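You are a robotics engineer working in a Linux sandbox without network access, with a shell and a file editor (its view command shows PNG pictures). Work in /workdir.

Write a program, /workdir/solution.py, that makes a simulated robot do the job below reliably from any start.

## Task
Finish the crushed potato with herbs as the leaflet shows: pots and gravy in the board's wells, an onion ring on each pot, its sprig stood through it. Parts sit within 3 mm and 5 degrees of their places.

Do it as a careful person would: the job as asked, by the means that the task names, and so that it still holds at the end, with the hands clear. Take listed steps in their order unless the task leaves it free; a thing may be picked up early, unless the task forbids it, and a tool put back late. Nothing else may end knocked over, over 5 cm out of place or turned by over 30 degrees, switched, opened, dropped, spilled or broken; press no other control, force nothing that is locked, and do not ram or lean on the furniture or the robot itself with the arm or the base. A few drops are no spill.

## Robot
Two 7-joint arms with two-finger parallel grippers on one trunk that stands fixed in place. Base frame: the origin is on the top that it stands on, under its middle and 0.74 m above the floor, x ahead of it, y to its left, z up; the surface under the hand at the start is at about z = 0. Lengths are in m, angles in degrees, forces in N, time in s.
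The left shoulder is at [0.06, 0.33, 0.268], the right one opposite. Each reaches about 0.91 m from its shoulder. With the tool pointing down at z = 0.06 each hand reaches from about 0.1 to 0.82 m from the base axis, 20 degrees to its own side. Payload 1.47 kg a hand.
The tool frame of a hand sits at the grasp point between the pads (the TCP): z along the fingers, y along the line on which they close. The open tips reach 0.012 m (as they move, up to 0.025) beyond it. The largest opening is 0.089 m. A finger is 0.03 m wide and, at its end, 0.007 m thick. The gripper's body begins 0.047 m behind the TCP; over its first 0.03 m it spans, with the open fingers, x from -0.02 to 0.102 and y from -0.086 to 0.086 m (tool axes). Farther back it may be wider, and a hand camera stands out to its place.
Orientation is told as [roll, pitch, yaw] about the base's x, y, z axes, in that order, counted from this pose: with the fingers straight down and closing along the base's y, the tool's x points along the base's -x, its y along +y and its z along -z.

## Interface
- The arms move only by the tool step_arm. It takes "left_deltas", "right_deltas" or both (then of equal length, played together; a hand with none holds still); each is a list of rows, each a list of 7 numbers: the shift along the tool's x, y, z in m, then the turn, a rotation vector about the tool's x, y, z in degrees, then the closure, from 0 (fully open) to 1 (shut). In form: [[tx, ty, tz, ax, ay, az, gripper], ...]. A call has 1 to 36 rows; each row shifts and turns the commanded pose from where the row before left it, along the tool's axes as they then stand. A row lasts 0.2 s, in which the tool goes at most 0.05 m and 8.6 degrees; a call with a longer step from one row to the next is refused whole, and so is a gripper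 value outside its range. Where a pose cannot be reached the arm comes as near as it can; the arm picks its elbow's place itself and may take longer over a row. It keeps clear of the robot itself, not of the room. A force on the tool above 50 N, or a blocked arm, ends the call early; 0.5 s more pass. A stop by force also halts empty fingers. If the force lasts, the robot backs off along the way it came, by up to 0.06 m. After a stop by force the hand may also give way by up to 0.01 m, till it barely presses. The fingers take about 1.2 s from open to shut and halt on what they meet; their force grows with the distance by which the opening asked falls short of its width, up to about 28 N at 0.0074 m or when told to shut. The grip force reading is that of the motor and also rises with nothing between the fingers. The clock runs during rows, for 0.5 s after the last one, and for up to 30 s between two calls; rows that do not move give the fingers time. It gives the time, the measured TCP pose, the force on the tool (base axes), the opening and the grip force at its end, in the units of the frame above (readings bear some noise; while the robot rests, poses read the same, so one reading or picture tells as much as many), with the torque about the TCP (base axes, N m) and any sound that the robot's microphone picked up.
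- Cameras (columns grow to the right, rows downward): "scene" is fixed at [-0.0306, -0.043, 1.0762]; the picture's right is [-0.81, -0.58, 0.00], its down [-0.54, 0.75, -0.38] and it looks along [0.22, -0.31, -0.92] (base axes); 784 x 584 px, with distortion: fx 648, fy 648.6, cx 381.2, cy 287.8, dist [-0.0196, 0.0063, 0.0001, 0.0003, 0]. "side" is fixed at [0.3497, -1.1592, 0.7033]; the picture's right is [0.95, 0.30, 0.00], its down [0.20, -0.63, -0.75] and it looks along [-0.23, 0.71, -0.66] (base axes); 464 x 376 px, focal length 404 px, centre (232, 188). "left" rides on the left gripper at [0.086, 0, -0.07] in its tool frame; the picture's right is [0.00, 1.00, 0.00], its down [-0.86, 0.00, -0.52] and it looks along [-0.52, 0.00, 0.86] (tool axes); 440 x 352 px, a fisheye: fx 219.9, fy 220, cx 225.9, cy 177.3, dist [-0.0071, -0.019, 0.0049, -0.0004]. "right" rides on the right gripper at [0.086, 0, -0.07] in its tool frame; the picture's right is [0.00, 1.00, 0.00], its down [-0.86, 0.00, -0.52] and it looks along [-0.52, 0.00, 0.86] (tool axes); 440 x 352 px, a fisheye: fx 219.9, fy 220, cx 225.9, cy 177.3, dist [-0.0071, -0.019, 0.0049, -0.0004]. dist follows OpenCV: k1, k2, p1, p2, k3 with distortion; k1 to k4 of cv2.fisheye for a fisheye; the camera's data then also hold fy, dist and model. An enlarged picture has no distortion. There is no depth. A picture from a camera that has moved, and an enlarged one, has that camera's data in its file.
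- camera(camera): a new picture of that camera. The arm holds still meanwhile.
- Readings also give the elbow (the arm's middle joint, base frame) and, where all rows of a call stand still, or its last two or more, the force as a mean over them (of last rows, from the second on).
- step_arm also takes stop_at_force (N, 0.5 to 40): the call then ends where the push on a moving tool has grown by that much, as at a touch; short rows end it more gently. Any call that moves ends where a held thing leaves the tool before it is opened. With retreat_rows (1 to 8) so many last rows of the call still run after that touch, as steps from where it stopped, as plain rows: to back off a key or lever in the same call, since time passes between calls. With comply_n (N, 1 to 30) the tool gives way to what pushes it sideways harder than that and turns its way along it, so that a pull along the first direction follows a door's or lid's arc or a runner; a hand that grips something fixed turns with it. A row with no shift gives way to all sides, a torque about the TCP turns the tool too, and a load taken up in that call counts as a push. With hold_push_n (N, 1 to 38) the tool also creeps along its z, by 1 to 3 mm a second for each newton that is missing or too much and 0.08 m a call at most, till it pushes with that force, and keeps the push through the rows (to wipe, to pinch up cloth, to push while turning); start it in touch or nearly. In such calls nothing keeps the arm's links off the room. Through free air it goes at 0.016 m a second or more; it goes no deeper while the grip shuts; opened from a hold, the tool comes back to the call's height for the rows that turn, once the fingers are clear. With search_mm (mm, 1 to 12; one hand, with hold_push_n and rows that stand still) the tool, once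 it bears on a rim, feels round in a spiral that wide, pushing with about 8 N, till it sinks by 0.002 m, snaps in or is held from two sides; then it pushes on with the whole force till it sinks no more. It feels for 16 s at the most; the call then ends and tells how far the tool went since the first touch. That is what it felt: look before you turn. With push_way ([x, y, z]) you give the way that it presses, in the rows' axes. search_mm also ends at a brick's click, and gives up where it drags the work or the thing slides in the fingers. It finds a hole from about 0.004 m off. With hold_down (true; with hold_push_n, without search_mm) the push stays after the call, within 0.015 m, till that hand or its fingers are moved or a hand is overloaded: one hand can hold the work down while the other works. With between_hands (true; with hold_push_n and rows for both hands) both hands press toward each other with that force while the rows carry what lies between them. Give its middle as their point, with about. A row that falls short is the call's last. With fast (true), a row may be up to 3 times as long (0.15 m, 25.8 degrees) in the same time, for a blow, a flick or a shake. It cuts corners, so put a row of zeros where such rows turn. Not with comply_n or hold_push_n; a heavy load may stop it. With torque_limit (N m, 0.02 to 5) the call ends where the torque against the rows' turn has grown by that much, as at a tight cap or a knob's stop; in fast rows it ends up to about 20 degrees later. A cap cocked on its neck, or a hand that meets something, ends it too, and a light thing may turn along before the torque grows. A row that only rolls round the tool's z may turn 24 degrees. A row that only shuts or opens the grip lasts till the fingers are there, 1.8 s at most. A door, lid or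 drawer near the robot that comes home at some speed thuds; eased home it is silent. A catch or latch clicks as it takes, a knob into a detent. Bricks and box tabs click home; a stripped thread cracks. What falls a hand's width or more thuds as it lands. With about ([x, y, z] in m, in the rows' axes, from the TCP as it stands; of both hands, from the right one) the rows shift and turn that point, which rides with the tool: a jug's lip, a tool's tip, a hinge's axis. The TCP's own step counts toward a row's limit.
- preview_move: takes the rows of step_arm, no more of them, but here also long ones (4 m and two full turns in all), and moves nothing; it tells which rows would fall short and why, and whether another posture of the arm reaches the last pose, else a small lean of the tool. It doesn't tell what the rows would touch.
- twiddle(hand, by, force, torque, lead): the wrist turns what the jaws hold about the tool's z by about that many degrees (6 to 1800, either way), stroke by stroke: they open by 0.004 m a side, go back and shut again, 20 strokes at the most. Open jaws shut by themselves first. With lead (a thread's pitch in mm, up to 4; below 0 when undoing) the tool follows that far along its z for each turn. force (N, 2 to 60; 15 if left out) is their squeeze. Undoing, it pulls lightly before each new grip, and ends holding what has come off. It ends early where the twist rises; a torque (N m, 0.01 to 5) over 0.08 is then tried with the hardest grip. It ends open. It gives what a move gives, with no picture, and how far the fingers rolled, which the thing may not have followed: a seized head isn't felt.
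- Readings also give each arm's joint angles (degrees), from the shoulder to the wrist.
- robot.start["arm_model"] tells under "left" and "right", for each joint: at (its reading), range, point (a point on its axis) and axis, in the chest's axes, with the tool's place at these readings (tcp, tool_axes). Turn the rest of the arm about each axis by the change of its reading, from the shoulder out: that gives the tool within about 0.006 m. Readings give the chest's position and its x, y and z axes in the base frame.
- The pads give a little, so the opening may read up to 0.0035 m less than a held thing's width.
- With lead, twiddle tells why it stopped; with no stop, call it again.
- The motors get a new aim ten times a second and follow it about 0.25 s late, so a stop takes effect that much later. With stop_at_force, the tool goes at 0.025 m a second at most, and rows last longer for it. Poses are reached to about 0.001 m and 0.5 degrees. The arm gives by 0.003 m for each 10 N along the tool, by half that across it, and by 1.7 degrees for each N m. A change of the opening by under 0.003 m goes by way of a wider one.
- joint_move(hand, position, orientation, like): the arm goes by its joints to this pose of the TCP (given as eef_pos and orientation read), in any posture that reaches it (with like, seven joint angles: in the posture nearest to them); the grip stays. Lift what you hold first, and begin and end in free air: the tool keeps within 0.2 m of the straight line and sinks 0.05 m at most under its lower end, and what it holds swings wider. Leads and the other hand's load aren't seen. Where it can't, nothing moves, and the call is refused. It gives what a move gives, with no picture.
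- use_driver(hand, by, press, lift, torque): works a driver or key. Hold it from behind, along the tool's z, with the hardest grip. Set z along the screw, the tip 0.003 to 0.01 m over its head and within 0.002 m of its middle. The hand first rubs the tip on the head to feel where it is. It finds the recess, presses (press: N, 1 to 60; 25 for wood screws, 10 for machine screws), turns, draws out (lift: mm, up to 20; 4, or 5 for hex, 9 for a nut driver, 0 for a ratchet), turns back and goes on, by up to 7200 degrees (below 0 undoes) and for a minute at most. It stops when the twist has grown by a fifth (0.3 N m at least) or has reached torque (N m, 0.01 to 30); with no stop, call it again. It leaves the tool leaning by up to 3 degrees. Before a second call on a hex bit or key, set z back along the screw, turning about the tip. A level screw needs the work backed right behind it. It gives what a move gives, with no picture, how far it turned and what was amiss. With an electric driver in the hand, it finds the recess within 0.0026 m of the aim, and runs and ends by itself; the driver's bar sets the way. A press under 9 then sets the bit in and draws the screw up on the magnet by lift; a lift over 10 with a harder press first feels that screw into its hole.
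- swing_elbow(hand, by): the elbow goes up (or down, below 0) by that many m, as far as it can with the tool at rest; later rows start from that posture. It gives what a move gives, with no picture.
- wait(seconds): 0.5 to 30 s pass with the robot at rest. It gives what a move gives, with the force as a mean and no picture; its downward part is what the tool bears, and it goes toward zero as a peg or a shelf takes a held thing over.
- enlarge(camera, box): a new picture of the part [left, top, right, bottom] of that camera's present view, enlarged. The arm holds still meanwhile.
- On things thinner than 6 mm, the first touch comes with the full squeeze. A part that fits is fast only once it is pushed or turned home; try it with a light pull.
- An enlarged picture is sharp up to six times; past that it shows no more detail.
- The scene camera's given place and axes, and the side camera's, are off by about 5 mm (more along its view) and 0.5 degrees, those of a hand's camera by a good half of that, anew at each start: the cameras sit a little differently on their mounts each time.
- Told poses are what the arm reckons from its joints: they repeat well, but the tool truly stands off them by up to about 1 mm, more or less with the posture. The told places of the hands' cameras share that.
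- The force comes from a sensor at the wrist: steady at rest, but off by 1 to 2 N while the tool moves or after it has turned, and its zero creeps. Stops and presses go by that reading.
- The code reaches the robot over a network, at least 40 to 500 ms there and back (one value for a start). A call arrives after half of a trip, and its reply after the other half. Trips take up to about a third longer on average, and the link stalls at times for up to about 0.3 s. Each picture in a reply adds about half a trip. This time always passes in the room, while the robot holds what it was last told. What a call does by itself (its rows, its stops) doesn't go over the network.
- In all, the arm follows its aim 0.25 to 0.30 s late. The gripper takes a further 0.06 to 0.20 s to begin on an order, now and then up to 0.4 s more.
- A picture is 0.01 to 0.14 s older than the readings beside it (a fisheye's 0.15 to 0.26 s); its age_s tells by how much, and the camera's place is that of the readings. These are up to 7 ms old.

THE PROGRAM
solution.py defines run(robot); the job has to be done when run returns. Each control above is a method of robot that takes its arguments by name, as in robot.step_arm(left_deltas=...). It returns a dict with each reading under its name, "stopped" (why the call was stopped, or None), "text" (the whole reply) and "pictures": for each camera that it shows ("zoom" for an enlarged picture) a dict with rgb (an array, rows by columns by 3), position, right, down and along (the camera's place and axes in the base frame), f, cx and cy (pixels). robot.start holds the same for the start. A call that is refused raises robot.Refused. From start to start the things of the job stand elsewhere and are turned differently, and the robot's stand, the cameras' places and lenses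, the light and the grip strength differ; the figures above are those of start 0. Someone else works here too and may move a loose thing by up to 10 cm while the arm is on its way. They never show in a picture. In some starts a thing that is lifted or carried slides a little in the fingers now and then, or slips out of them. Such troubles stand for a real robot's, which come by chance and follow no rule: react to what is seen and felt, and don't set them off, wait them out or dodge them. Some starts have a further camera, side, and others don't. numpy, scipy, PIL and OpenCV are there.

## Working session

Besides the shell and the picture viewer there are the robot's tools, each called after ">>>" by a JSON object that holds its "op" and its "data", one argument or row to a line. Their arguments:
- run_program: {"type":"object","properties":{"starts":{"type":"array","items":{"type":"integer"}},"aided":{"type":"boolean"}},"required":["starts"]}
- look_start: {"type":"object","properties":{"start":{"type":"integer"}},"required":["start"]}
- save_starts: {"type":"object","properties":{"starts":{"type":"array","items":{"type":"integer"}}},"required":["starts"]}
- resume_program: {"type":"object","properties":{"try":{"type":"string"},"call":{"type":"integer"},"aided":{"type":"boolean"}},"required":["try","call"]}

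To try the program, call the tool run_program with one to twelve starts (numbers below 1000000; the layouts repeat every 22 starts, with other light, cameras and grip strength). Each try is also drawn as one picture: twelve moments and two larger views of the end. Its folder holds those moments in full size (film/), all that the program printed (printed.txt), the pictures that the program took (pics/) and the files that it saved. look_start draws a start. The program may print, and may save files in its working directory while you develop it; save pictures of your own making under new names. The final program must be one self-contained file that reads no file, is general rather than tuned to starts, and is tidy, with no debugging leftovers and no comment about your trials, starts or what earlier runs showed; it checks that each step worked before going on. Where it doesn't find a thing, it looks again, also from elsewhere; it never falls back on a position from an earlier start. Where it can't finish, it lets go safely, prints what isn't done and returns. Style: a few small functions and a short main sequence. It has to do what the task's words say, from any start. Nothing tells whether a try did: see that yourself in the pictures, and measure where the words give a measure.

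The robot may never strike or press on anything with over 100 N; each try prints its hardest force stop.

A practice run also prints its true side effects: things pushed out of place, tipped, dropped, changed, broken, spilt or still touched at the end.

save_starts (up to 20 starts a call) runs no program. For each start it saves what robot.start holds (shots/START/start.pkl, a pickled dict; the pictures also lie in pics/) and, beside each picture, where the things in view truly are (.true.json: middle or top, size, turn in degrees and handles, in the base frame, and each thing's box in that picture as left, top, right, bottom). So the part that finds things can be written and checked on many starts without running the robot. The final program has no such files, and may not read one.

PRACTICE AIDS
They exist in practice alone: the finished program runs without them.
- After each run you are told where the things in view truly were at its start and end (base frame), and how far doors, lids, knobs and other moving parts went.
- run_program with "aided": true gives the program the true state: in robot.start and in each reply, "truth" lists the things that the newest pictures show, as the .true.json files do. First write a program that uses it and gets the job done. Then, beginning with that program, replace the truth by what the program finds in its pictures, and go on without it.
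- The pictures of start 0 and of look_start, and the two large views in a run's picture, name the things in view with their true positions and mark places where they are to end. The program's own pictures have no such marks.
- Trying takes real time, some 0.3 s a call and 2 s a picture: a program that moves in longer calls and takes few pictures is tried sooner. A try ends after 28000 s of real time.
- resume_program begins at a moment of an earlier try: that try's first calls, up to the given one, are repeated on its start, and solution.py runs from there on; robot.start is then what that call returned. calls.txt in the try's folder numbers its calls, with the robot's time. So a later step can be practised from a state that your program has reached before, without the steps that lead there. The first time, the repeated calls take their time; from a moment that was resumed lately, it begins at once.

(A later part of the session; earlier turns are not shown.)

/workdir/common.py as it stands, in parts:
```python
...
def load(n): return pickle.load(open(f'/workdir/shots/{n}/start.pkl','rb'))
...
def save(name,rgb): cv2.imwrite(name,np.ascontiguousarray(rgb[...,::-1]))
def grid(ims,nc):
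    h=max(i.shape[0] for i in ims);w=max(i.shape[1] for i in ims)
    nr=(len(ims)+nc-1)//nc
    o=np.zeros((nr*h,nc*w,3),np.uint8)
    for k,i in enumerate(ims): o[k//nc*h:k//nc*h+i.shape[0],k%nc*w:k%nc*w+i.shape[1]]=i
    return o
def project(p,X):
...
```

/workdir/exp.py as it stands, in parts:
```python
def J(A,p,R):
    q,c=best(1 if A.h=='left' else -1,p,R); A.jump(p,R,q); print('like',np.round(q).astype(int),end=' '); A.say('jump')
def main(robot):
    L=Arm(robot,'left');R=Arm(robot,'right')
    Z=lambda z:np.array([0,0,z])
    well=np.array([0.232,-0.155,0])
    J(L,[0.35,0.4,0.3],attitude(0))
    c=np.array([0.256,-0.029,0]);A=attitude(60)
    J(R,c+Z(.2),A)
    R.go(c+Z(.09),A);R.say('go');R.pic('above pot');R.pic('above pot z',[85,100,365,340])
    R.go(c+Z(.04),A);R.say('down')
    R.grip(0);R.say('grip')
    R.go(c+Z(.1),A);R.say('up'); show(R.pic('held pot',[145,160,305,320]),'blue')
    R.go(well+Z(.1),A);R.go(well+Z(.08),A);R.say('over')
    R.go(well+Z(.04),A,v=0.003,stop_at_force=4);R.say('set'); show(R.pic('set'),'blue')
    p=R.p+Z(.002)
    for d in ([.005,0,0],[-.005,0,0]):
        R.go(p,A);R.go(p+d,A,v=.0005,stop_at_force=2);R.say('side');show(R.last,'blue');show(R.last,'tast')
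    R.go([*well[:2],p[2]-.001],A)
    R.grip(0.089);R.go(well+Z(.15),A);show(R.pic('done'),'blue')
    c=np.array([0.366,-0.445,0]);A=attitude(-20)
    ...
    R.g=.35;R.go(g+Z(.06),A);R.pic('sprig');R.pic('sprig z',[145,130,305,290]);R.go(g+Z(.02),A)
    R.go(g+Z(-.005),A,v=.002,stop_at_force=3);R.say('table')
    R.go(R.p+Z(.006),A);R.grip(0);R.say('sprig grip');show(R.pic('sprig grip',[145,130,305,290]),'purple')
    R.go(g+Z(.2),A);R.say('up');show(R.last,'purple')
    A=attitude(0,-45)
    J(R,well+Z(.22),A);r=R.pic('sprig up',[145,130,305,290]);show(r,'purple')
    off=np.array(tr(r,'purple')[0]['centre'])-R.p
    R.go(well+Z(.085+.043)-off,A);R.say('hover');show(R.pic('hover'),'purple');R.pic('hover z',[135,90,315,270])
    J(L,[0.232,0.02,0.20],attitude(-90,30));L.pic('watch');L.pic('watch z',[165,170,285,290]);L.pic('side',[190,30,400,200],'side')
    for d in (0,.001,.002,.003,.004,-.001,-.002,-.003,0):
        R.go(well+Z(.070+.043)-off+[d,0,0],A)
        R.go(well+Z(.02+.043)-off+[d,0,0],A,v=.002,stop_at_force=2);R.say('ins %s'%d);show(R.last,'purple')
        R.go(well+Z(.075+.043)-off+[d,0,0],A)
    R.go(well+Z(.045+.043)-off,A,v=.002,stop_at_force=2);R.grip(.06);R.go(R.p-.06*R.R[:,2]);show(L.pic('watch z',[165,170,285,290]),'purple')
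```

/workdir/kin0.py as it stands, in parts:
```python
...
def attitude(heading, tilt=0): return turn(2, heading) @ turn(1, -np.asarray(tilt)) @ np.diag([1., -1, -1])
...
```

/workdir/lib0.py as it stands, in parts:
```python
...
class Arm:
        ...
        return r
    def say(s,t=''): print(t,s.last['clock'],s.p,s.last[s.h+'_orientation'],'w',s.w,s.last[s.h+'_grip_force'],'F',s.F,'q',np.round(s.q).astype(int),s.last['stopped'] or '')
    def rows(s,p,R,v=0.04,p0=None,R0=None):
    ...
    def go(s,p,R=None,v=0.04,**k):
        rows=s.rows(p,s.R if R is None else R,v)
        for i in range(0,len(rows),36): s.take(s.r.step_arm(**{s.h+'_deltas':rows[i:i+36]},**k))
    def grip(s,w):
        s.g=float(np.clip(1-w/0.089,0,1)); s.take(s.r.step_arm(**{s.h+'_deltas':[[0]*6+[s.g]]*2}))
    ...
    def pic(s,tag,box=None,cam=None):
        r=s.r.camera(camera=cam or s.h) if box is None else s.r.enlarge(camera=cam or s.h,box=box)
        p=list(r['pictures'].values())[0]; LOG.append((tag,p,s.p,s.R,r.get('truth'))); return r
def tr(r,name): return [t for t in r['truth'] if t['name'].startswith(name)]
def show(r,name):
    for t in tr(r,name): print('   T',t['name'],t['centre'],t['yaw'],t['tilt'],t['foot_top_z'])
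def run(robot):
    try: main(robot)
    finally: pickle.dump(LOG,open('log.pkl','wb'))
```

```bash
cd /workdir; head -34 runs/006_start0/printed.txt | grep -v "onion ring \[0.[13]" | cut -c1-150; python3 -c "
from common import *
l=pickle.load(open('runs/006_start0/log.pkl','rb'))
print([t for t,*_ in l])
save('v/a.png',grid([l[i][1]['rgb'] for i in (0,5,6,8,10,11,12,14,15)],3))
"
```

```text
like [-10 -36  -2 137  -1  79 -12] jump 3.1 [0.3498 0.3998 0.2995] [0.1, 0.0, -179.7] w 0.0888 0.1 F [0.2, 0.6, 0.3] q [-10 -36  -3 137  -2  79 -12] 
like [ 48 -20   9 141   3  58  -6] jump 6.5 [ 0.2551 -0.0289  0.2   ] [0.0, -0.1, -119.7] w 0.0888 0.0 F [-1.4, -1.2, 2.0] q [ 46 -20  10 141   4  58 
go 7.7 [ 0.2572 -0.029   0.0898] [0.1, 0.0, -120.3] w 0.0888 0.0 F [-1.6, -1.3, 2.3] q [ 45  -7  12 150   2  37  -5] 
down 9.0 [ 0.2553 -0.0292  0.0404] [0.1, -0.1, -119.9] w 0.0888 0.1 F [-1.5, -0.9, 2.3] q [ 44   2  12 152  -1  27  -2] 
grip 11.2 [ 0.2556 -0.029   0.0396] [-0.2, 0.0, -119.9] w 0.0 22.4 F [-1.7, -1.0, 2.2] q [ 44   2  12 152   0  26  -3] 
up 12.3 [ 0.2562 -0.0291  0.0999] [-0.2, 0.1, -119.9] w 0.0 22.2 F [-1.6, -1.2, 1.9] q [ 44  -9  13 150   3  39  -6] 
   T blue potato pot [0.164, -0.015, 0.023] -74.0 0 [0.0, 0.045]
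over 14.7 [ 0.2325 -0.1555  0.0805] [0.3, -0.6, -120.2] w 0.0 22.5 F [-1.5, -0.4, 2.0] q [ 42 -30   4 172   2  39 -16] 
set 18.4 [ 0.2318 -0.154   0.0423] [0.1, 0.0, -120.1] w 0.0 22.1 F [0.2, -0.2, 0.6] q [ 43 -20   4 174   3  26 -16] stopped in row 14 (right hand): th
   T blue potato pot [0.164, -0.015, 0.023] -74.0 0 [0.0, 0.045]
side 22.2 [ 0.2363 -0.1535  0.0443] [0.1, 0.1, -120.2] w 0.0 22.7 F [-0.1, 0.2, 0.0] q [ 42 -20   4 173   3  27 -17] 
   T blue potato pot [0.164, -0.015, 0.023] -74.0 0 [0.0, 0.045]
   T tasting board [0.232, -0.28, 0.015] -90.0 0 [0.0, 0.03]
side 26.1 [ 0.2271 -0.154   0.0438] [-0.3, -0.1, -120.1] w 0.0 22.7 F [0.0, 0.0, -0.1] q [ 43 -22   4 174   4  27 -16] 
   T blue potato pot [0.164, -0.015, 0.023] -74.0 0 [0.0, 0.045]
   T tasting board [0.232, -0.28, 0.015] -90.0 0 [0.0, 0.03]
   T blue potato pot [0.164, -0.015, 0.023] -74.0 0 [0.0, 0.045]
table 39.5 [ 0.3664 -0.4445  0.0216] [0.1, 0.0, 160.0] w 0.058 0.3 F [0.1, 0.1, 0.5] q [ -1   1 -20 158   0  21  -1] stopped in row 7 (right hand): th
ring grip 42.9 [ 0.3665 -0.4453  0.0246] [0.0, 0.0, 160.1] w 0.0364 27.4 F [-1.8, 3.7, 11.9] q [ -1   0 -20 158   0  22  -1] 
ring set 55.4 [ 0.2325 -0.1551  0.0603] [0.2, 0.0, -119.9] w 0.0364 27.5 F [0.0, 0.0, -0.2] q [ 41 -26   6 173   4  32 -17] 
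   T onion ring [0.232, -0.156, 0.024] 47.0 0 [0.018, 0.03]
like [-55 -31  18 167 -26  -2  39] jump 61.9 [ 0.3992 -0.5634  0.2156] [0.2, 44.8, 133.2] w 0.0552 0.0 F [-0.7, 0.0, -1.4] q [-55 -31  20 167 -22  -2 
table 68.2 [ 0.399  -0.5634  0.026 ] [-0.1, 44.9, 132.8] w 0.0575 0.0 F [-0.7, 0.0, 0.2] q [-64  40  42 160  33 -67 -22] stopped in row 7 (right hand)
sprig grip 70.7 [ 0.3986 -0.5635  0.0316] [-0.2, 44.9, 133.2] w 0.0332 27.4 F [-0.1, 0.0, -0.3] q [-65  38  43 161  33 -65 -22] 
   T purple basil sprig [0.418, -0.585, 0.016] -137.0 90 [0.0, 0.032]
up 72.4 [ 0.3988 -0.5625  0.2164] [0.2, 45.2, 133.0] w 0.0332 28.5 F [-0.1, -0.1, -0.4] q [-58 -32  35 167  23  -2   3] 
   T purple basil sprig [0.418, -0.584, 0.201] -138.0 90 [0.185, 0.217]
like [ 18 -10   8 133  19  99  21] jump 75.2 [ 0.2317 -0.1547  0.2197] [0.3, -45.1, -180.0] w 0.0332 27.7 F [1.7, -0.2, 2.0] q [ 18 -10   8 133  19  9
   T purple basil sprig [0.216, -0.155, 0.191] -89.0 1 [0.147, 0.234]
['above pot', 'above pot z', 'held pot', 'set', 'done', 'ring', 'ring held', 'ring on', 'sprig', 'sprig z', 'sprig grip', 'sprig up', 'hover', 'hover z', 'watch', 'watch z', 'side', 'watch z']
```

View /workdir/v/a.png

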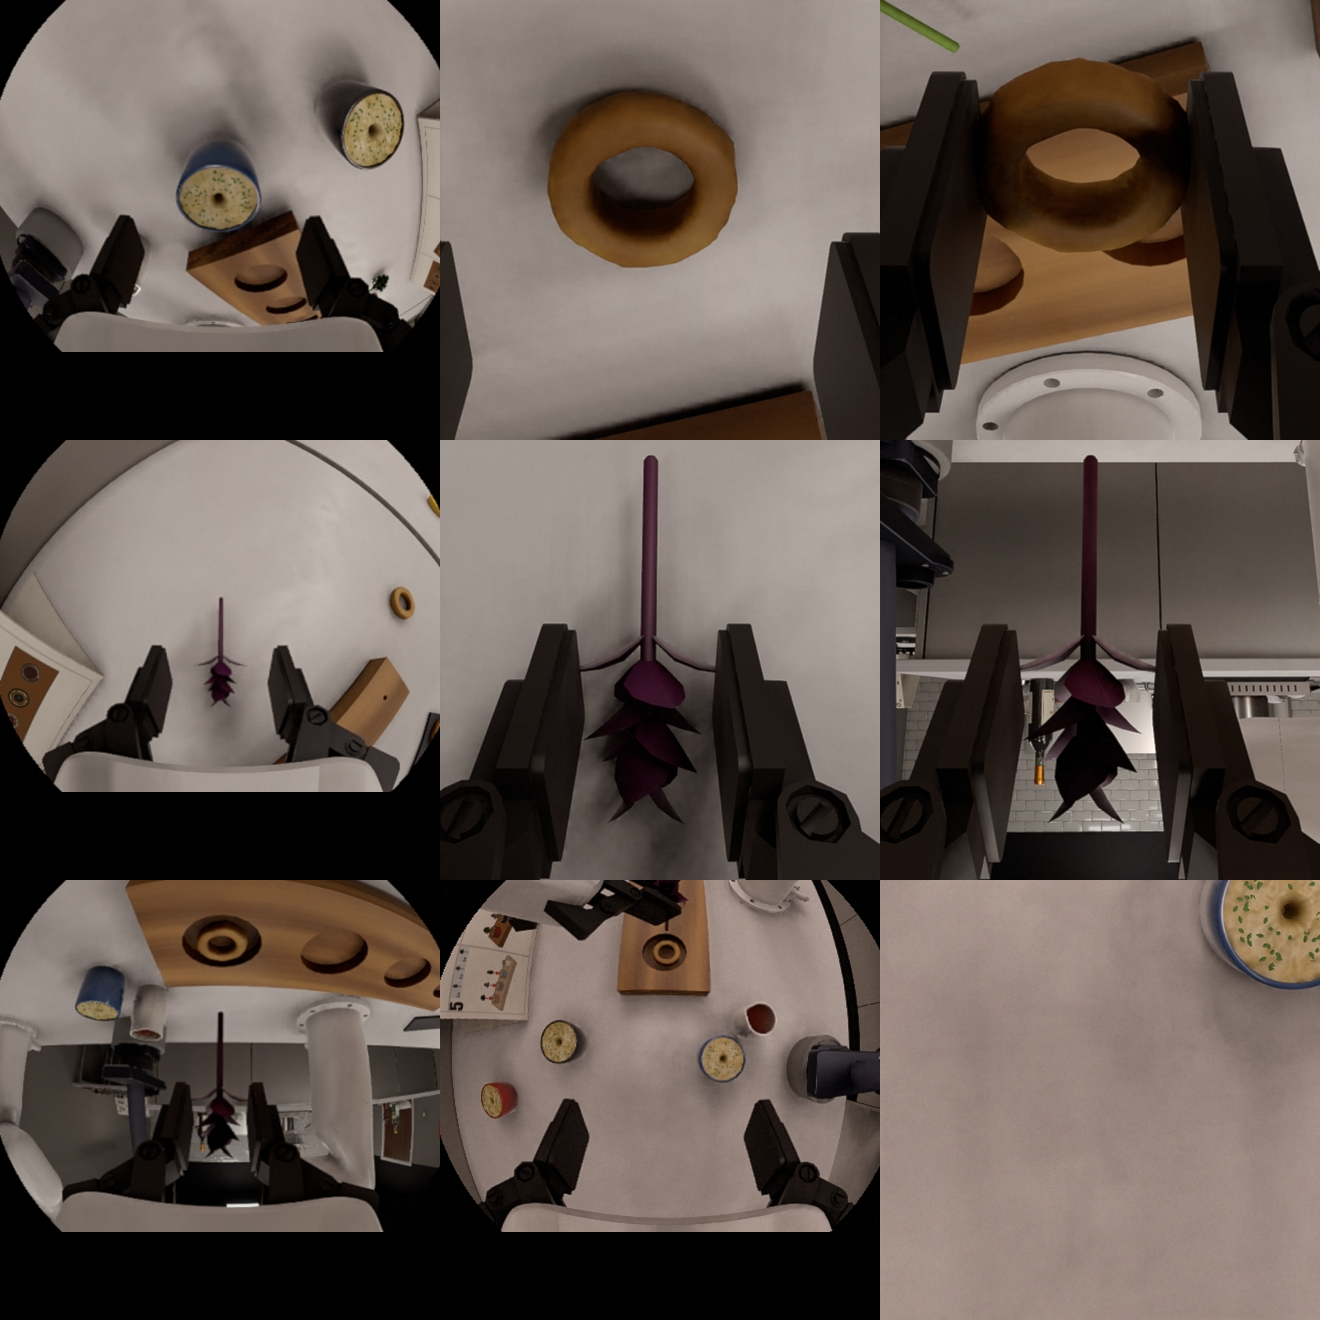

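```bash
cd /workdir; python3 - <<'E'
s=open('exp.py').read()
s=s.replace("""    R.grip(0);R.say('grip')
""","""    c=np.array(tr(R.pic('x'),'blue')[0]['centre'])*[1,1,0];R.go(R.p+Z(.08));A=attitude(60);R.go(c+Z(.12),A);R.g=.15;R.go(c+Z(.045),A)
    R.grip(0);R.say('grip')
""")
s=s.replace("J(L,[0.232,0.02,0.20],attitude(-90,30))","J(L,[0.232,-0.01,0.15],attitude(-90,55))").replace("[165,170,285,290]","[165,40,285,160]")
s=s.replace("(0,.001,.002,.003,.004,-.001,-.002,-.003,0)","(0,.002,-.002,.003,-.003,.0045,-.0045,0)").replace("R.say('ins %s'%d);show(R.last,'purple')","R.say('ins %s'%d);show(R.last,'purple');show(R.last,'blue')").replace("-off+[d,0,0],A)\n        R.go(well+Z(.02","-off+[d,0,0],A);show(R.last,'purple')\n        R.go(well+Z(.02")
open('exp.py','w').write(s)
s=open('lib0.py').read().replace("s.last['stopped'] or ''","(s.last['stopped'] or '')[:16]").replace("'q',np.round(s.q).astype(int),","")
s=s.replace("finally: pickle","finally: print(' '*2100);pickle")
open('lib0.py','w').write(s)
E
cat lib0.py kin0.py exp.py > solution.py
```

```text
(no output)
```

>>> {"op": "run_program", "data": {
  "starts": [0],
  "aided": true
}}

```text
start 0: the program ran to its end; ended at 118 s after 90 calls; force stops 0; side effects: none; picture: runs/007_start0/film.png
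truly, at the start (base frame, m): tasting board middle [0.232, -0.28, 0.015], turned -90.0 degrees; red potato pot middle [0.503, 0.053, 0.023], turned -98.0 degrees; onion ring middle [0.135, -0.681, 0.012], turned -45.0 degrees; parsley sprig middle [0.362, -0.359, 0.017], turned 123.0 degrees; black potato pot middle [0.369, -0.035, 0.023], turned -87.0 degrees; onion ring middle [0.3, -0.757, 0.006], turned -36.0 degrees; purple basil sprig middle [0.418, -0.584, 0.016], turned -137.0 degrees; blue potato pot middle [0.256, -0.029, 0.023], turned -78.0 degrees; onion ring middle [0.366, -0.445, 0.006], turned -33.0 degrees; rosemary sprig middle [0.293, -0.531, 0.058], turned -96.0 degrees; gravy pourer middle [0.12, -0.063, 0.03], turned 67.0 degrees; garnish slate middle [0.096, -0.615, 0.003], turned -66.0 degrees; leaflet middle [0.561, -0.276, 0.133], turned -86.0 degrees; herb stand middle [0.286, -0.588, 0.014], turned -96.0 degrees
truly, at the end (base frame, m): tasting board middle [0.232, -0.28, 0.015], turned -90.0 degrees; red potato pot middle [0.503, 0.053, 0.023], turned -98.0 degrees; onion ring middle [0.135, -0.681, 0.012], turned -45.0 degrees; parsley sprig middle [0.362, -0.359, 0.017], turned 123.0 degrees; black potato pot middle [0.369, -0.035, 0.023], turned -87.0 degrees; onion ring middle [0.3, -0.757, 0.006], turned -36.0 degrees; purple basil sprig middle [0.234, -0.153, 0.081], turned -90.0 degrees; blue potato pot middle [0.231, -0.155, 0.041], turned -79.0 degrees; onion ring middle [0.23, -0.155, 0.069], turned 44.0 degrees; rosemary sprig middle [0.291, -0.531, 0.058], turned -96.0 degrees; gravy pourer middle [0.12, -0.063, 0.03], turned 67.0 degrees; leaflet middle [0.561, -0.276, 0.133], turned -86.0 degrees
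.018, 0.063]
   T purple basil sprig [0.233, -0.155, 0.113] -90.0 1 [0.069, 0.156]
ins 0 111.2 [ 0.2465 -0.1543  0.1305] [0.0, -44.8, -180.0] w 0.0328 28.1 F [0.3, -0.2, 0.0] stopped in row 8
   T purple basil sprig [0.232, -0.155, 0.101] -90.0 1 [0.058, 0.145]
   T blue potato pot [0.231, -0.155, 0.041] -79.0 0 [0.018, 0.063]
   T purple basil sprig [0.234, -0.153, 0.081] -90.0 7 [0.036, 0.126]
```

```bash
cd /workdir; tail -n +5 runs/007_start0/printed.txt | grep -v "onion ring \[0.[13]" | cut -c1-150; python3 -c "
from common import *
l=pickle.load(open('runs/007_start0/log.pkl','rb'))
print([t for t,*_ in l])
save('v/a.png',grid([cv2.resize(l[i][1]['rgb'],(440,440)) for i in (3,8,14,15,16,17)],3))
"
```

```text
grip 14.3 [ 0.2556 -0.0298  0.0456] [-0.4, 0.1, -120.2] w 0.0547 27.4 F [-1.5, -1.0, 2.3] 
up 15.4 [ 0.2554 -0.0285  0.0994] [0.1, -0.2, -120.2] w 0.0547 27.7 F [-1.3, -1.0, 0.2] 
   T blue potato pot [0.256, -0.028, 0.077] -78.0 1 [0.054, 0.099]
over 17.8 [ 0.2321 -0.1556  0.0804] [0.0, -0.1, -120.1] w 0.0547 27.6 F [-1.7, -0.6, 1.0] 
set 19.9 [ 0.2326 -0.1543  0.0638] [-0.1, -0.1, -120.1] w 0.0547 27.6 F [-0.2, 0.2, 0.3] stopped in row 8
   T blue potato pot [0.233, -0.154, 0.041] -78.0 0 [0.018, 0.063]
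side 22.1 [ 0.2332 -0.1551  0.0657] [-0.1, -0.2, -120.1] w 0.0547 27.2 F [-1.3, 0.2, -1.7] stopped in row 3
   T blue potato pot [0.233, -0.155, 0.043] -78.0 0 [0.02, 0.065]
   T tasting board [0.232, -0.28, 0.015] -90.0 0 [0.0, 0.03]
side 25.4 [ 0.2299 -0.1542  0.0658] [0.1, 0.2, -119.7] w 0.0547 28.2 F [0.1, 0.0, -1.7] stopped in row 9
   T blue potato pot [0.23, -0.154, 0.043] -78.0 0 [0.02, 0.065]
   T tasting board [0.232, -0.28, 0.015] -90.0 0 [0.0, 0.03]
   T blue potato pot [0.233, -0.155, 0.041] -78.0 0 [0.018, 0.063]
table 37.8 [ 0.3662 -0.4448  0.0217] [-0.1, -0.2, 159.9] w 0.058 0.3 F [-0.2, 0.2, 0.9] stopped in row 6
ring grip 41.0 [ 0.3666 -0.4451  0.0245] [0.0, 0.1, 160.2] w 0.0364 27.1 F [-0.5, 1.2, 11.1] 
ring set 50.8 [ 0.2321 -0.1549  0.0876] [0.0, 0.1, -120.0] w 0.0364 27.4 F [0.2, 0.0, 0.9] stopped in row 8
   T onion ring [0.232, -0.155, 0.069] 46.0 0 [0.063, 0.075]
like [-55 -31  18 167 -26  -2  39] jump 57.5 [ 0.3988 -0.5638  0.2153] [-0.3, 44.8, 132.8] w 0.0552 0.1 F [-1.2, 0.1, -1.3] 
table 63.4 [ 0.3986 -0.5631  0.0262] [0.2, 45.0, 133.0] w 0.0573 0.1 F [-0.7, 0.1, 0.9] stopped in row 7
sprig grip 66.0 [ 0.3986 -0.5629  0.0312] [0.3, 45.0, 133.1] w 0.0332 27.6 F [0.0, 0.0, 0.2] 
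   T purple basil sprig [0.418, -0.585, 0.016] -137.0 90 [0.0, 0.032]
up 67.8 [ 0.3986 -0.5642  0.2164] [-0.1, 44.7, 133.1] w 0.0332 27.7 F [0.1, 0.3, 0.2] 
   T purple basil sprig [0.418, -0.586, 0.201] -137.0 90 [0.185, 0.217]
like [ 18 -10   8 133  19  99  21] jump 70.6 [ 0.2322 -0.1547  0.2199] [0.1, -45.1, 179.9] w 0.0332 27.7 F [1.8, 0.0, 2.2] 
   T purple basil sprig [0.217, -0.155, 0.191] -90.0 0 [0.148, 0.234]
hover 71.8 [ 0.2474 -0.1551  0.1568] [0.0, -45.1, 179.8] w 0.0332 28.3 F [1.6, 0.0, 2.4] 
   T purple basil sprig [0.232, -0.155, 0.128] -90.0 0 [0.084, 0.171]
like [ 54   5 -26 166 -70 -53  12] jump 75.4 [ 0.2321 -0.01    0.1501] [-0.2, 55.0, 89.9] w 0.0888 0.0 F [-0.3, 0.0, -0.6] 
   T purple basil sprig [0.231, -0.155, 0.113] -90.0 0 [0.07, 0.156]
ins 0 80.9 [ 0.2472 -0.1546  0.1104] [0.0, -45.0, 179.8] w 0.0332 28.0 F [0.1, -0.4, 0.7] stopped in row 1
   T purple basil sprig [0.232, -0.155, 0.081] -90.0 0 [0.038, 0.124]
   T blue potato pot [0.233, -0.155, 0.041] -78.0 0 [0.018, 0.063]
   T purple basil sprig [0.234, -0.154, 0.113] -90.0 0 [0.07, 0.156]
ins 0.002 84.8 [ 0.2491 -0.1545  0.1303] [0.1, -45.2, 179.8] w 0.0332 27.9 F [-0.1, 0.0, 0.5] stopped in row 8
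   T purple basil sprig [0.234, -0.155, 0.101] -90.0 0 [0.058, 0.144]
   T blue potato pot [0.232, -0.155, 0.041] -78.0 0 [0.018, 0.063]
   T purple basil sprig [0.23, -0.154, 0.112] -90.0 1 [0.069, 0.155]
ins -0.002 90.6 [ 0.2455 -0.1542  0.1104] [-0.3, -44.9, -179.4] w 0.0332 28.2 F [-0.1, -0.2, 0.5] stopped in row 1
   T purple basil sprig [0.23, -0.154, 0.081] -90.0 0 [0.038, 0.124]
   T blue potato pot [0.231, -0.155, 0.041] -78.0 0 [0.018, 0.063]
   T purple basil sprig [0.235, -0.155, 0.112] -90.0 0 [0.069, 0.155]
ins 0.003 94.1 [ 0.2499 -0.1551  0.1342] [0.2, -45.0, 179.8] w 0.0332 27.9 F [0.3, 0.4, 0.0] stopped in row 6
   T purple basil sprig [0.234, -0.155, 0.105] -90.0 0 [0.062, 0.148]
   T blue potato pot [0.23, -0.155, 0.041] -78.0 0 [0.018, 0.063]
   T purple basil sprig [0.23, -0.155, 0.113] -90.0 1 [0.069, 0.156]
ins -0.003 100.1 [ 0.2444 -0.1543  0.1103] [-0.6, -44.9, -179.6] w 0.0332 28.0 F [0.6, -0.3, -0.3] stopped in row 1
   T purple basil sprig [0.229, -0.154, 0.081] -90.0 0 [0.038, 0.124]
   T blue potato pot [0.23, -0.154, 0.041] -77.0 0 [0.018, 0.063]
   T purple basil sprig [0.237, -0.155, 0.112] -90.0 1 [0.069, 0.155]
ins 0.0045 103.4 [ 0.2519 -0.1552  0.1353] [0.4, -45.1, 179.7] w 0.0328 28.3 F [0.1, -0.2, 0.8] stopped in row 5
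   T purple basil sprig [0.237, -0.155, 0.106] -90.0 1 [0.063, 0.149]
   T blue potato pot [0.23, -0.155, 0.041] -79.0 0 [0.018, 0.063]
   T purple basil sprig [0.228, -0.154, 0.113] -90.0 1 [0.069, 0.156]
ins -0.0045 107.4 [ 0.243  -0.1546  0.1293] [0.0, -44.8, -180.0] w 0.0328 27.3 F [0.0, -0.4, 0.0] stopped in row 9
   T purple basil sprig [0.228, -0.155, 0.1] -90.0 1 [0.056, 0.143]
   T blue potato pot [0.23, -0.155, 0.041] -79.0 0 [0.018, 0.063]
   T purple basil sprig [0.233, -0.155, 0.113] -90.0 1 [0.069, 0.156]
ins 0 111.2 [ 0.2465 -0.1543  0.1305] [0.0, -44.8, -180.0] w 0.0328 28.1 F [0.3, -0.2, 0.0] stopped in row 8
   T purple basil sprig [0.232, -0.155, 0.101] -90.0 1 [0.058, 0.145]
   T blue potato pot [0.231, -0.155, 0.041] -79.0 0 [0.018, 0.063]
   T purple basil sprig [0.234, -0.153, 0.081] -90.0 7 [0.036, 0.126]
                                                                                                                                                      
['above pot', 'above pot z', 'x', 'held pot', 'set', 'done', 'ring', 'ring held', 'ring on', 'sprig', 'sprig z', 'sprig grip', 'sprig up', 'hover', 'hover z', 'watch', 'watch z', 'side', 'watch z']
```

View /workdir/v/a.png

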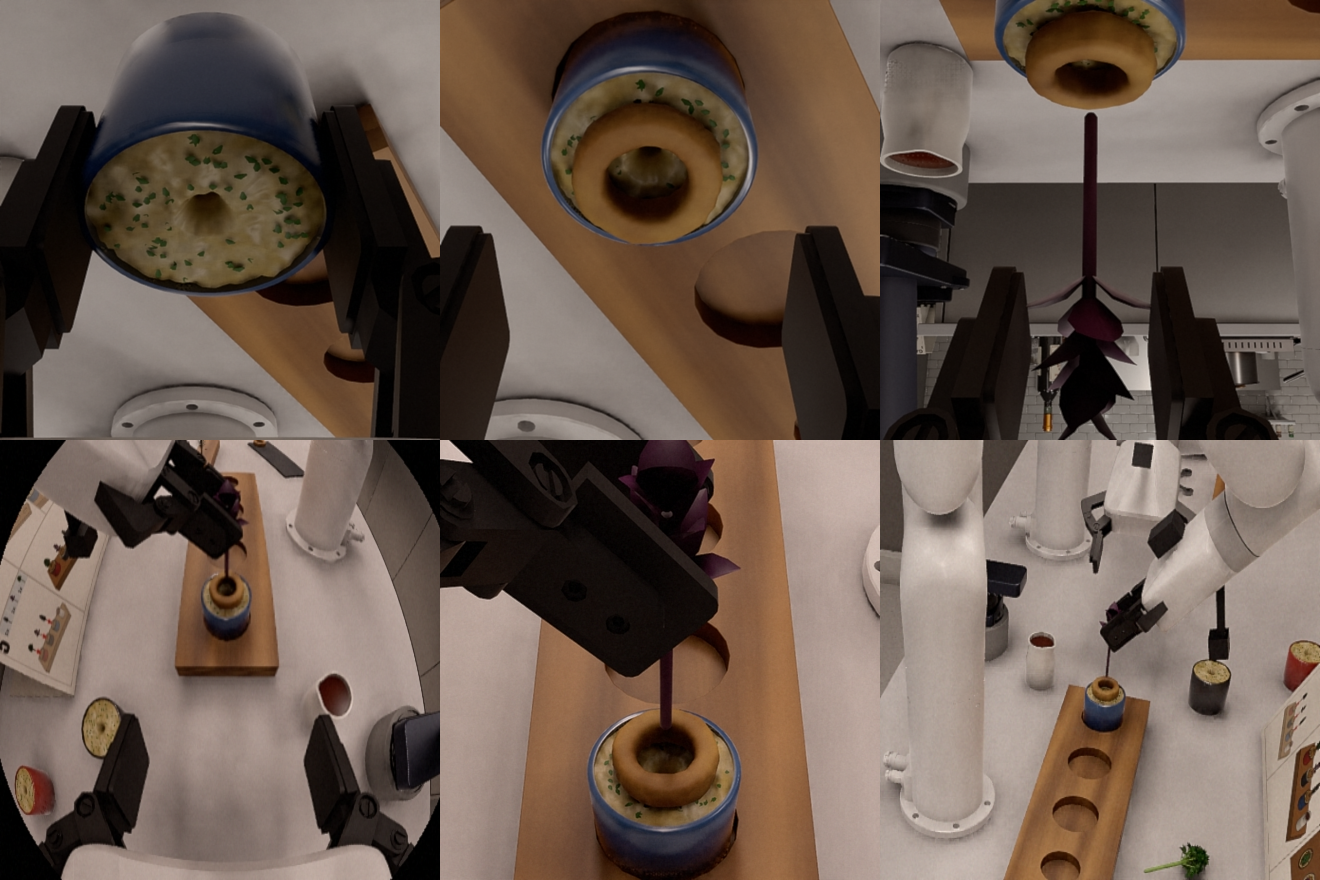

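```bash
cd /workdir; grep -n "" runs/007_start0/calls.txt | sed -n 55,64p | cut -d: -f2 | tr '\n' ';'; python3 -c "
from common import *
l=pickle.load(open('runs/007_start0/log.pkl','rb'))
print([(t['centre'],t['tilt'],t['yaw']) for e in l[::2] for t in e[4] if t['name'].startswith('rose')])
"
cat > exp.py <<'E'
def main(robot):
    L=Arm(robot,'left');R=Arm(robot,'right');R.g=1
    A=attitude(0,-45);p=np.array([0.2480,-0.1553,0.14])
    R.go(p,A);R.go(p-[0,0,.035],A,v=.002,stop_at_force=3.5);R.say('in');show(R.last,'purple')
    R.pic('a',[135,90,315,270]);L.pic('b',[185,60,265,140])
    R.grip(.05);show(R.last,'purple')
    for t in (1,3,10,30,30,30):
        show(robot.wait(seconds=t),'purple')
    R.pic('a',[135,90,315,270]);L.pic('b',[185,60,265,140])
E
cat lib0.py kin0.py exp.py > solution.py
```

```text
55 70.7 s enlarge;56 71.8 s step_arm;57 71.8 s camera;58 72.0 s enlarge;59 75.4 s joint_move;60 75.5 s camera;61 75.7 s enlarge;62 75.8 s enlarge;63 76.7 s step_arm;64 80.9 s step_arm;[([0.293, -0.531, 0.058], 1, -96.0), ([0.293, -0.531, 0.058], 1, -96.0), ([0.293, -0.531, 0.058], 1, -96.0), ([0.293, -0.531, 0.058], 1, -96.0), ([0.293, -0.531, 0.058], 1, -96.0), ([0.293, -0.531, 0.058], 1, -96.0), ([0.291, -0.531, 0.058], 1, -96.0), ([0.291, -0.531, 0.058], 1, -96.0), ([0.291, -0.531, 0.058], 1, -96.0), ([0.291, -0.531, 0.058], 1, -96.0)]
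```

>>> {"op": "resume_program", "data": {
  "try": "007_start0",
  "call": 60,
  "aided": true
}}

```text
start 0: the program ran to its end; ended at 190 s after 13 calls; force stops 0; side effects: none; picture: runs/008_start0/film.png
truly, at the start (base frame, m): tasting board middle [0.232, -0.28, 0.015], turned -90.0 degrees; red potato pot middle [0.503, 0.053, 0.023], turned -98.0 degrees; onion ring middle [0.135, -0.681, 0.012], turned -45.0 degrees; parsley sprig middle [0.362, -0.359, 0.017], turned 123.0 degrees; black potato pot middle [0.369, -0.035, 0.023], turned -87.0 degrees; onion ring middle [0.3, -0.757, 0.006], turned -36.0 degrees; purple basil sprig middle [0.418, -0.584, 0.016], turned -137.0 degrees; blue potato pot middle [0.256, -0.029, 0.023], turned -78.0 degrees; onion ring middle [0.366, -0.445, 0.006], turned -33.0 degrees; rosemary sprig middle [0.293, -0.531, 0.058], turned -96.0 degrees; gravy pourer middle [0.12, -0.063, 0.03], turned 67.0 degrees; garnish slate middle [0.096, -0.615, 0.003], turned -66.0 degrees; leaflet middle [0.561, -0.276, 0.133], turned -86.0 degrees; herb stand middle [0.286, -0.588, 0.014], turned -96.0 degrees
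truly, at the end (base frame, m): tasting board middle [0.232, -0.28, 0.015], turned -90.0 degrees; red potato pot middle [0.503, 0.053, 0.023], turned -98.0 degrees; onion ring middle [0.135, -0.681, 0.012], turned -45.0 degrees; parsley sprig middle [0.362, -0.359, 0.017], turned 123.0 degrees; black potato pot middle [0.369, -0.035, 0.023], turned -87.0 degrees; onion ring middle [0.3, -0.757, 0.006], turned -36.0 degrees; purple basil sprig middle [0.232, -0.158, 0.081], turned -90.0 degrees; blue potato pot middle [0.233, -0.155, 0.041], turned -78.0 degrees; onion ring middle [0.232, -0.155, 0.069], turned 46.0 degrees; rosemary sprig middle [0.291, -0.531, 0.058], turned -96.0 degrees; gravy pourer middle [0.12, -0.063, 0.03], turned 67.0 degrees; leaflet middle [0.561, -0.276, 0.133], turned -86.0 degrees; herb stand middle [0.286, -0.588, 0.014], turned -96.0 degrees
ig [0.232, -0.158, 0.081] -90.0 3 [0.037, 0.125]
   T purple basil sprig [0.232, -0.158, 0.081] -90.0 3 [0.037, 0.125]
   T purple basil sprig [0.232, -0.158, 0.081] -90.0 3 [0.037, 0.125]
   T purple basil sprig [0.232, -0.158, 0.081] -90.0 3 [0.037, 0.125]
   T purple basil sprig [0.232, -0.158, 0.081] -90.0 3 [0.037, 0.125]
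   T purple basil sprig [0.232, -0.158, 0.081] -90.0 3 [0.037, 0.125]
```

```bash
cd /workdir; head -5 runs/008_start0/printed.txt; python3 -c "
from common import *
l=pickle.load(open('runs/008_start0/log.pkl','rb'))
save('v/a.png',grid([e[1]['rgb'] for e in l],4))
"
```

```text
in 80.4 [ 0.2487 -0.1549  0.1104] [0.0, -45.0, 179.8] w 0.0332 28.3 F [0.2, 0.0, 0.7] stopped in row 1
   T purple basil sprig [0.233, -0.155, 0.081] -90.0 0 [0.038, 0.124]
   T purple basil sprig [0.232, -0.158, 0.081] -90.0 3 [0.037, 0.125]
   T purple basil sprig [0.232, -0.158, 0.081] -90.0 3 [0.037, 0.125]
   T purple basil sprig [0.232, -0.158, 0.081] -90.0 3 [0.037, 0.125]
```

View /workdir/v/a.png

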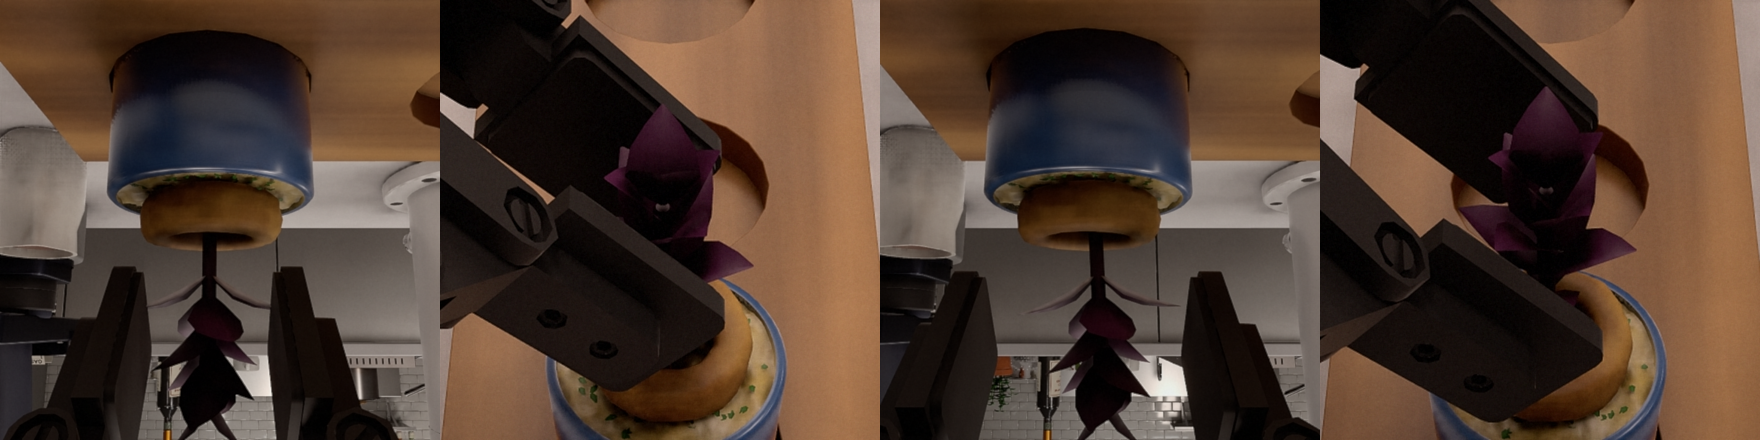

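```bash
cd /workdir; mkdir -p src; cat > src/a_geom.py <<'E'
"""Plate the potato tasting board: pots, gravy, onion rings, then the sprigs.

Lengths are in metres, angles in degrees, poses are 4 x 4 matrices in the base frame.
"""
from dataclasses import dataclass

import cv2
import numpy as np
from scipy.optimize import least_squares
from scipy.sparse.csgraph import shortest_path
from scipy.spatial.distance import cdist
from scipy.spatial.transform import Rotation

norm = np.linalg.norm
X, Y, Z = np.eye(3)


class Setback(Exception):
    """A step did not work out; the robot has to look again."""


# ---------------------------------------------------------------- geometry

def turn(axis, degrees):
    """Rotation about axis 0, 1 or 2; a stack of them for an array of angles."""
    a, i, j = np.radians(degrees), (axis + 1) % 3, (axis + 2) % 3
    T = np.tile(np.eye(4), np.shape(a) + (1, 1))
    T[..., i, i] = T[..., j, j] = np.cos(a)
    T[..., j, i], T[..., i, j] = np.sin(a), -np.sin(a)
    return T


def shift(vector):
    T = np.eye(4)
    T[:3, 3] = vector
    return T


def twist(rotvec):
    T = np.eye(4)
    T[:3, :3] = Rotation.from_rotvec(rotvec, degrees=True).as_matrix()
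    return T


def between(a, b):
    """Pose b as seen from pose a."""
    return np.linalg.inv(a) @ b


def apply(T, points):
    """Move points by a pose; a fourth column (a ball's radius) is kept."""
    points = np.array(points, float)
    points[..., :3] = points[..., :3] @ T[:3, :3].T + T[:3, 3]
    return points


def unit(v):
    return v / (norm(v, axis=-1, keepdims=True) + 1e-12)


def wrap(degrees):
    return (degrees + 180) % 360 - 180


def bearing(v):
    return np.degrees(np.arctan2(v[..., 1], v[..., 0]))


def lean(T):
    return np.degrees(np.arccos(np.clip(T[2, 2], -1, 1)))


def pointed(T, axis):
    """The pose turned the shortest way so that its z lies along the axis."""
    pivot = np.cross(T[:3, 2], axis)
    angle = np.degrees(np.arctan2(norm(pivot), T[:3, 2] @ axis))
    return T @ twist(T[:3, :3].T @ unit(pivot) * angle)


def lattice(*axes):
    return np.stack(np.meshgrid(*axes, indexing="ij"), -1).reshape(-1, len(axes)).astype(float)


def circle(radius, z, n=72):
    a = np.linspace(-np.pi, np.pi, n, endpoint=False)
    return np.stack([radius * np.cos(a), radius * np.sin(a), z + 0 * a], 1)


def balls(points, radius):
    return np.c_[points, np.full(len(points), radius)]


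def gap(a, b):
    """Smallest distance between two sets of balls."""
    return ((cdist(a[:, :3], b[:, :3]) - b[:, 3]).min(1) - a[:, 3]).min()


E
cat > src/b_kin.py <<'E'
# ---------------------------------------------------------------- the robot's build

UPPER_ARM, FOREARM, WRIST = np.array([[.0525, 0, .293], [-.0775, 0, .3425], [-.076, 0, .2468]])
LOWEST = np.array([-175, -116, -175, -3, -175, -95, -175])
HIGHEST = np.array([175, 118, 175, 181, 175, 178, 175])
PARKED = np.array([-90., -10, 0, 110, 0, 80, 0])
OPEN = .089
LENS = np.array([.086, 0, -.07])
MAST = np.r_[balls(lattice([0], [0], [.02, .06, .1]), .05),
             balls(lattice([-.03, 0, .02, .04], [-.015, .015], [.16]), .02),
             balls(lattice([-.07], [0], np.arange(0, 1, .04)), .035)]


def attitude(heading, tilt):
    """Fingers down, the camera's side toward the heading, then tipped so that the camera rises."""
    return turn(2, heading) @ turn(1, -tilt) @ turn(0, 180)


def fingertip(opening):
    """How far the tips reach beyond the TCP at this opening."""
    return np.interp(opening, [0, .02, .036, .058, .075, OPEN], [.0245, .025, .0245, .0217, .0175, .012])


def hand_balls(opening):
    y, tip = opening / 2 + .004, fingertip(opening)
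    return np.r_[balls(lattice([-.011, 0, .011], [-y, y], tip - np.array([.004, .016, .028])), .004),
                 balls(lattice([0], [-y - .006, y + .006], [tip - .045]), .016),
                 balls(lattice([0], [-y - .017, y + .017], [tip - .07]), .021),
                 balls(lattice([0], [-.035, 0, .035], [-.09]), .03),
                 balls(lattice([0], [-.012, .012], [-.12, -.15]), .042),
                 balls(np.linspace(LENS, [.045, 0, -.14], 4), [.022, .012, .012, .012])]


def shoulder(side):
    return np.array([.06, .33 * side, .268])


def forward(side, joints):
    """The tool's pose and balls round the links. side is 1 for left, -1 for right."""
    q = joints * np.resize([-side, 1], 7)
    upper = shift(shoulder(side)) @ turn(2, q[0]) @ turn(1, q[1]) @ turn(2, q[2])
    fore = upper @ shift(UPPER_ARM) @ turn(1, q[3])
    wrist = fore @ shift(FOREARM) @ turn(2, q[4]) @ turn(1, q[5])
    links = np.r_[apply(upper, [[0, 0, .12, .075], [0, 0, .2, .065]]),
                  apply(fore, [[0, 0, 0, .09], [-.06, 0, .06, .075], [-.0775, 0, .13, .055],
                               [-.0775, 0, .2, .05], [-.0775, 0, .27, .065], [-.0775, 0, .3425, .075]]),
                  apply(wrist, [[-.076, 0, z, .045] for z in (-.01, .03, .07)])]
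    return wrist @ shift(WRIST) @ turn(2, q[6] + 180), links


def postures(side, tool):
    """Joint angles that give this tool pose, solved for a fan of last-joint angles."""
    q7, branch = lattice(np.arange(-135, 136, 3), [1, -1]).T
    wrist = tool @ turn(2, 180 - q7) @ shift(-WRIST)
    d = np.einsum("nji,nj->ni", wrist[:, :3, :3], wrist[:, :3, 3] - shoulder(side))
    a, b = norm(UPPER_ARM), norm(FOREARM)
    with np.errstate(invalid="ignore"):
        q4 = np.degrees(np.arccos(UPPER_ARM @ FOREARM / (a * b))
                        + np.arccos(((d * d).sum(1) - a * a - b * b) / (2 * a * b)))
        v = turn(1, -q4)[:, :3, :3] @ UPPER_ARM + FOREARM
        q6 = wrap(np.degrees(branch * np.arccos(v[:, 2] / norm(d[:, ::2], axis=1))) - bearing(d[:, ::-2]))
    q5 = wrap(bearing(v) - bearing(np.einsum("nij,nj->ni", turn(1, q6)[:, :3, :3], d)))
    R = wrist @ turn(1, -q6) @ turn(2, -q5) @ turn(1, -q4)
    s = -np.sign(R[:, 2, :1])
    q1, q3 = bearing(s * R[:, :2, 2]), bearing(s * R[:, 2, :2] * [-1, 1])
    q2 = s[:, 0] * np.degrees(np.arccos(np.clip(R[:, 2, 2], -1, 1)))
    q = np.stack([q1, q2, q3, q4, q5, q6, q7], 1) * np.resize([-side, 1], 7)
    return q[((q > LOWEST + 4) & (q < HIGHEST - 4)).all(1)]


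def strain(q):
    """How awkward postures are: twisted, near a joint's end or stretched out."""
    room = np.minimum(q - LOWEST, HIGHEST - q)
    return (((q[..., ::2] / [150, 60, 110, 130]) ** 2).sum(-1)
            + (np.maximum(0, 1.5 - room / 12) ** 2).sum(-1) + np.maximum(0, 3 - q[..., 3] / 22) ** 2)


E
cat > t.py <<'E'
from common import *
exec(open('src/a_geom.py').read()+open('src/b_kin.py').read())
def draw(p,B,k=1,col=(0,255,0)):
    im=cv2.resize(p['rgb'],None,fx=k,fy=k)
    for b in B:
        z=(b[:3]-p['position'])@p['along']
        if z<.03: continue
        u=project(p,b[:3]); r=b[3]*p['f']/z
        cv2.circle(im,tuple(int(x) for x in (u+.5)*k),int(r*k),col,1,cv2.LINE_AA)
    return im
def rob(qs,ws):
    B=[MAST]
    for sd,q,w in zip((1,-1),qs,ws):
        T,l=forward(sd,np.array(q)); B+= [l,apply(T,hand_balls(w))]
    return np.vstack(B)
ims=[]
for n in (5,2,4):
    s=load(n); B=rob([s['left_joint angles'],s['right_joint angles']],[.089]*2)
    ims.append(draw(s['pictures']['side'],B,1.6) if n!=5 else draw(s['pictures']['scene'],B))
l=pickle.load(open('runs/007_start0/log.pkl','rb'))
ims.append(draw(l[17][1],rob([[54,5,-26,166,-70,-53,12],[17,-2,8,135,18,88,18]],[.089,.033]),1.3))
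save('v/a.png',grid(ims,2))
T,_=forward(1,np.array(s['left_joint angles']));print(T[:3,3],s['left_eef_pos']);q=postures(1,T);print(abs(forward(1,q[0])[0]-T).max())
E
python3 t.py
```

```text
[0.35840908 0.42795771 0.3149005 ] [0.3585, 0.428, 0.3148]
2.220446049250313e-16
```

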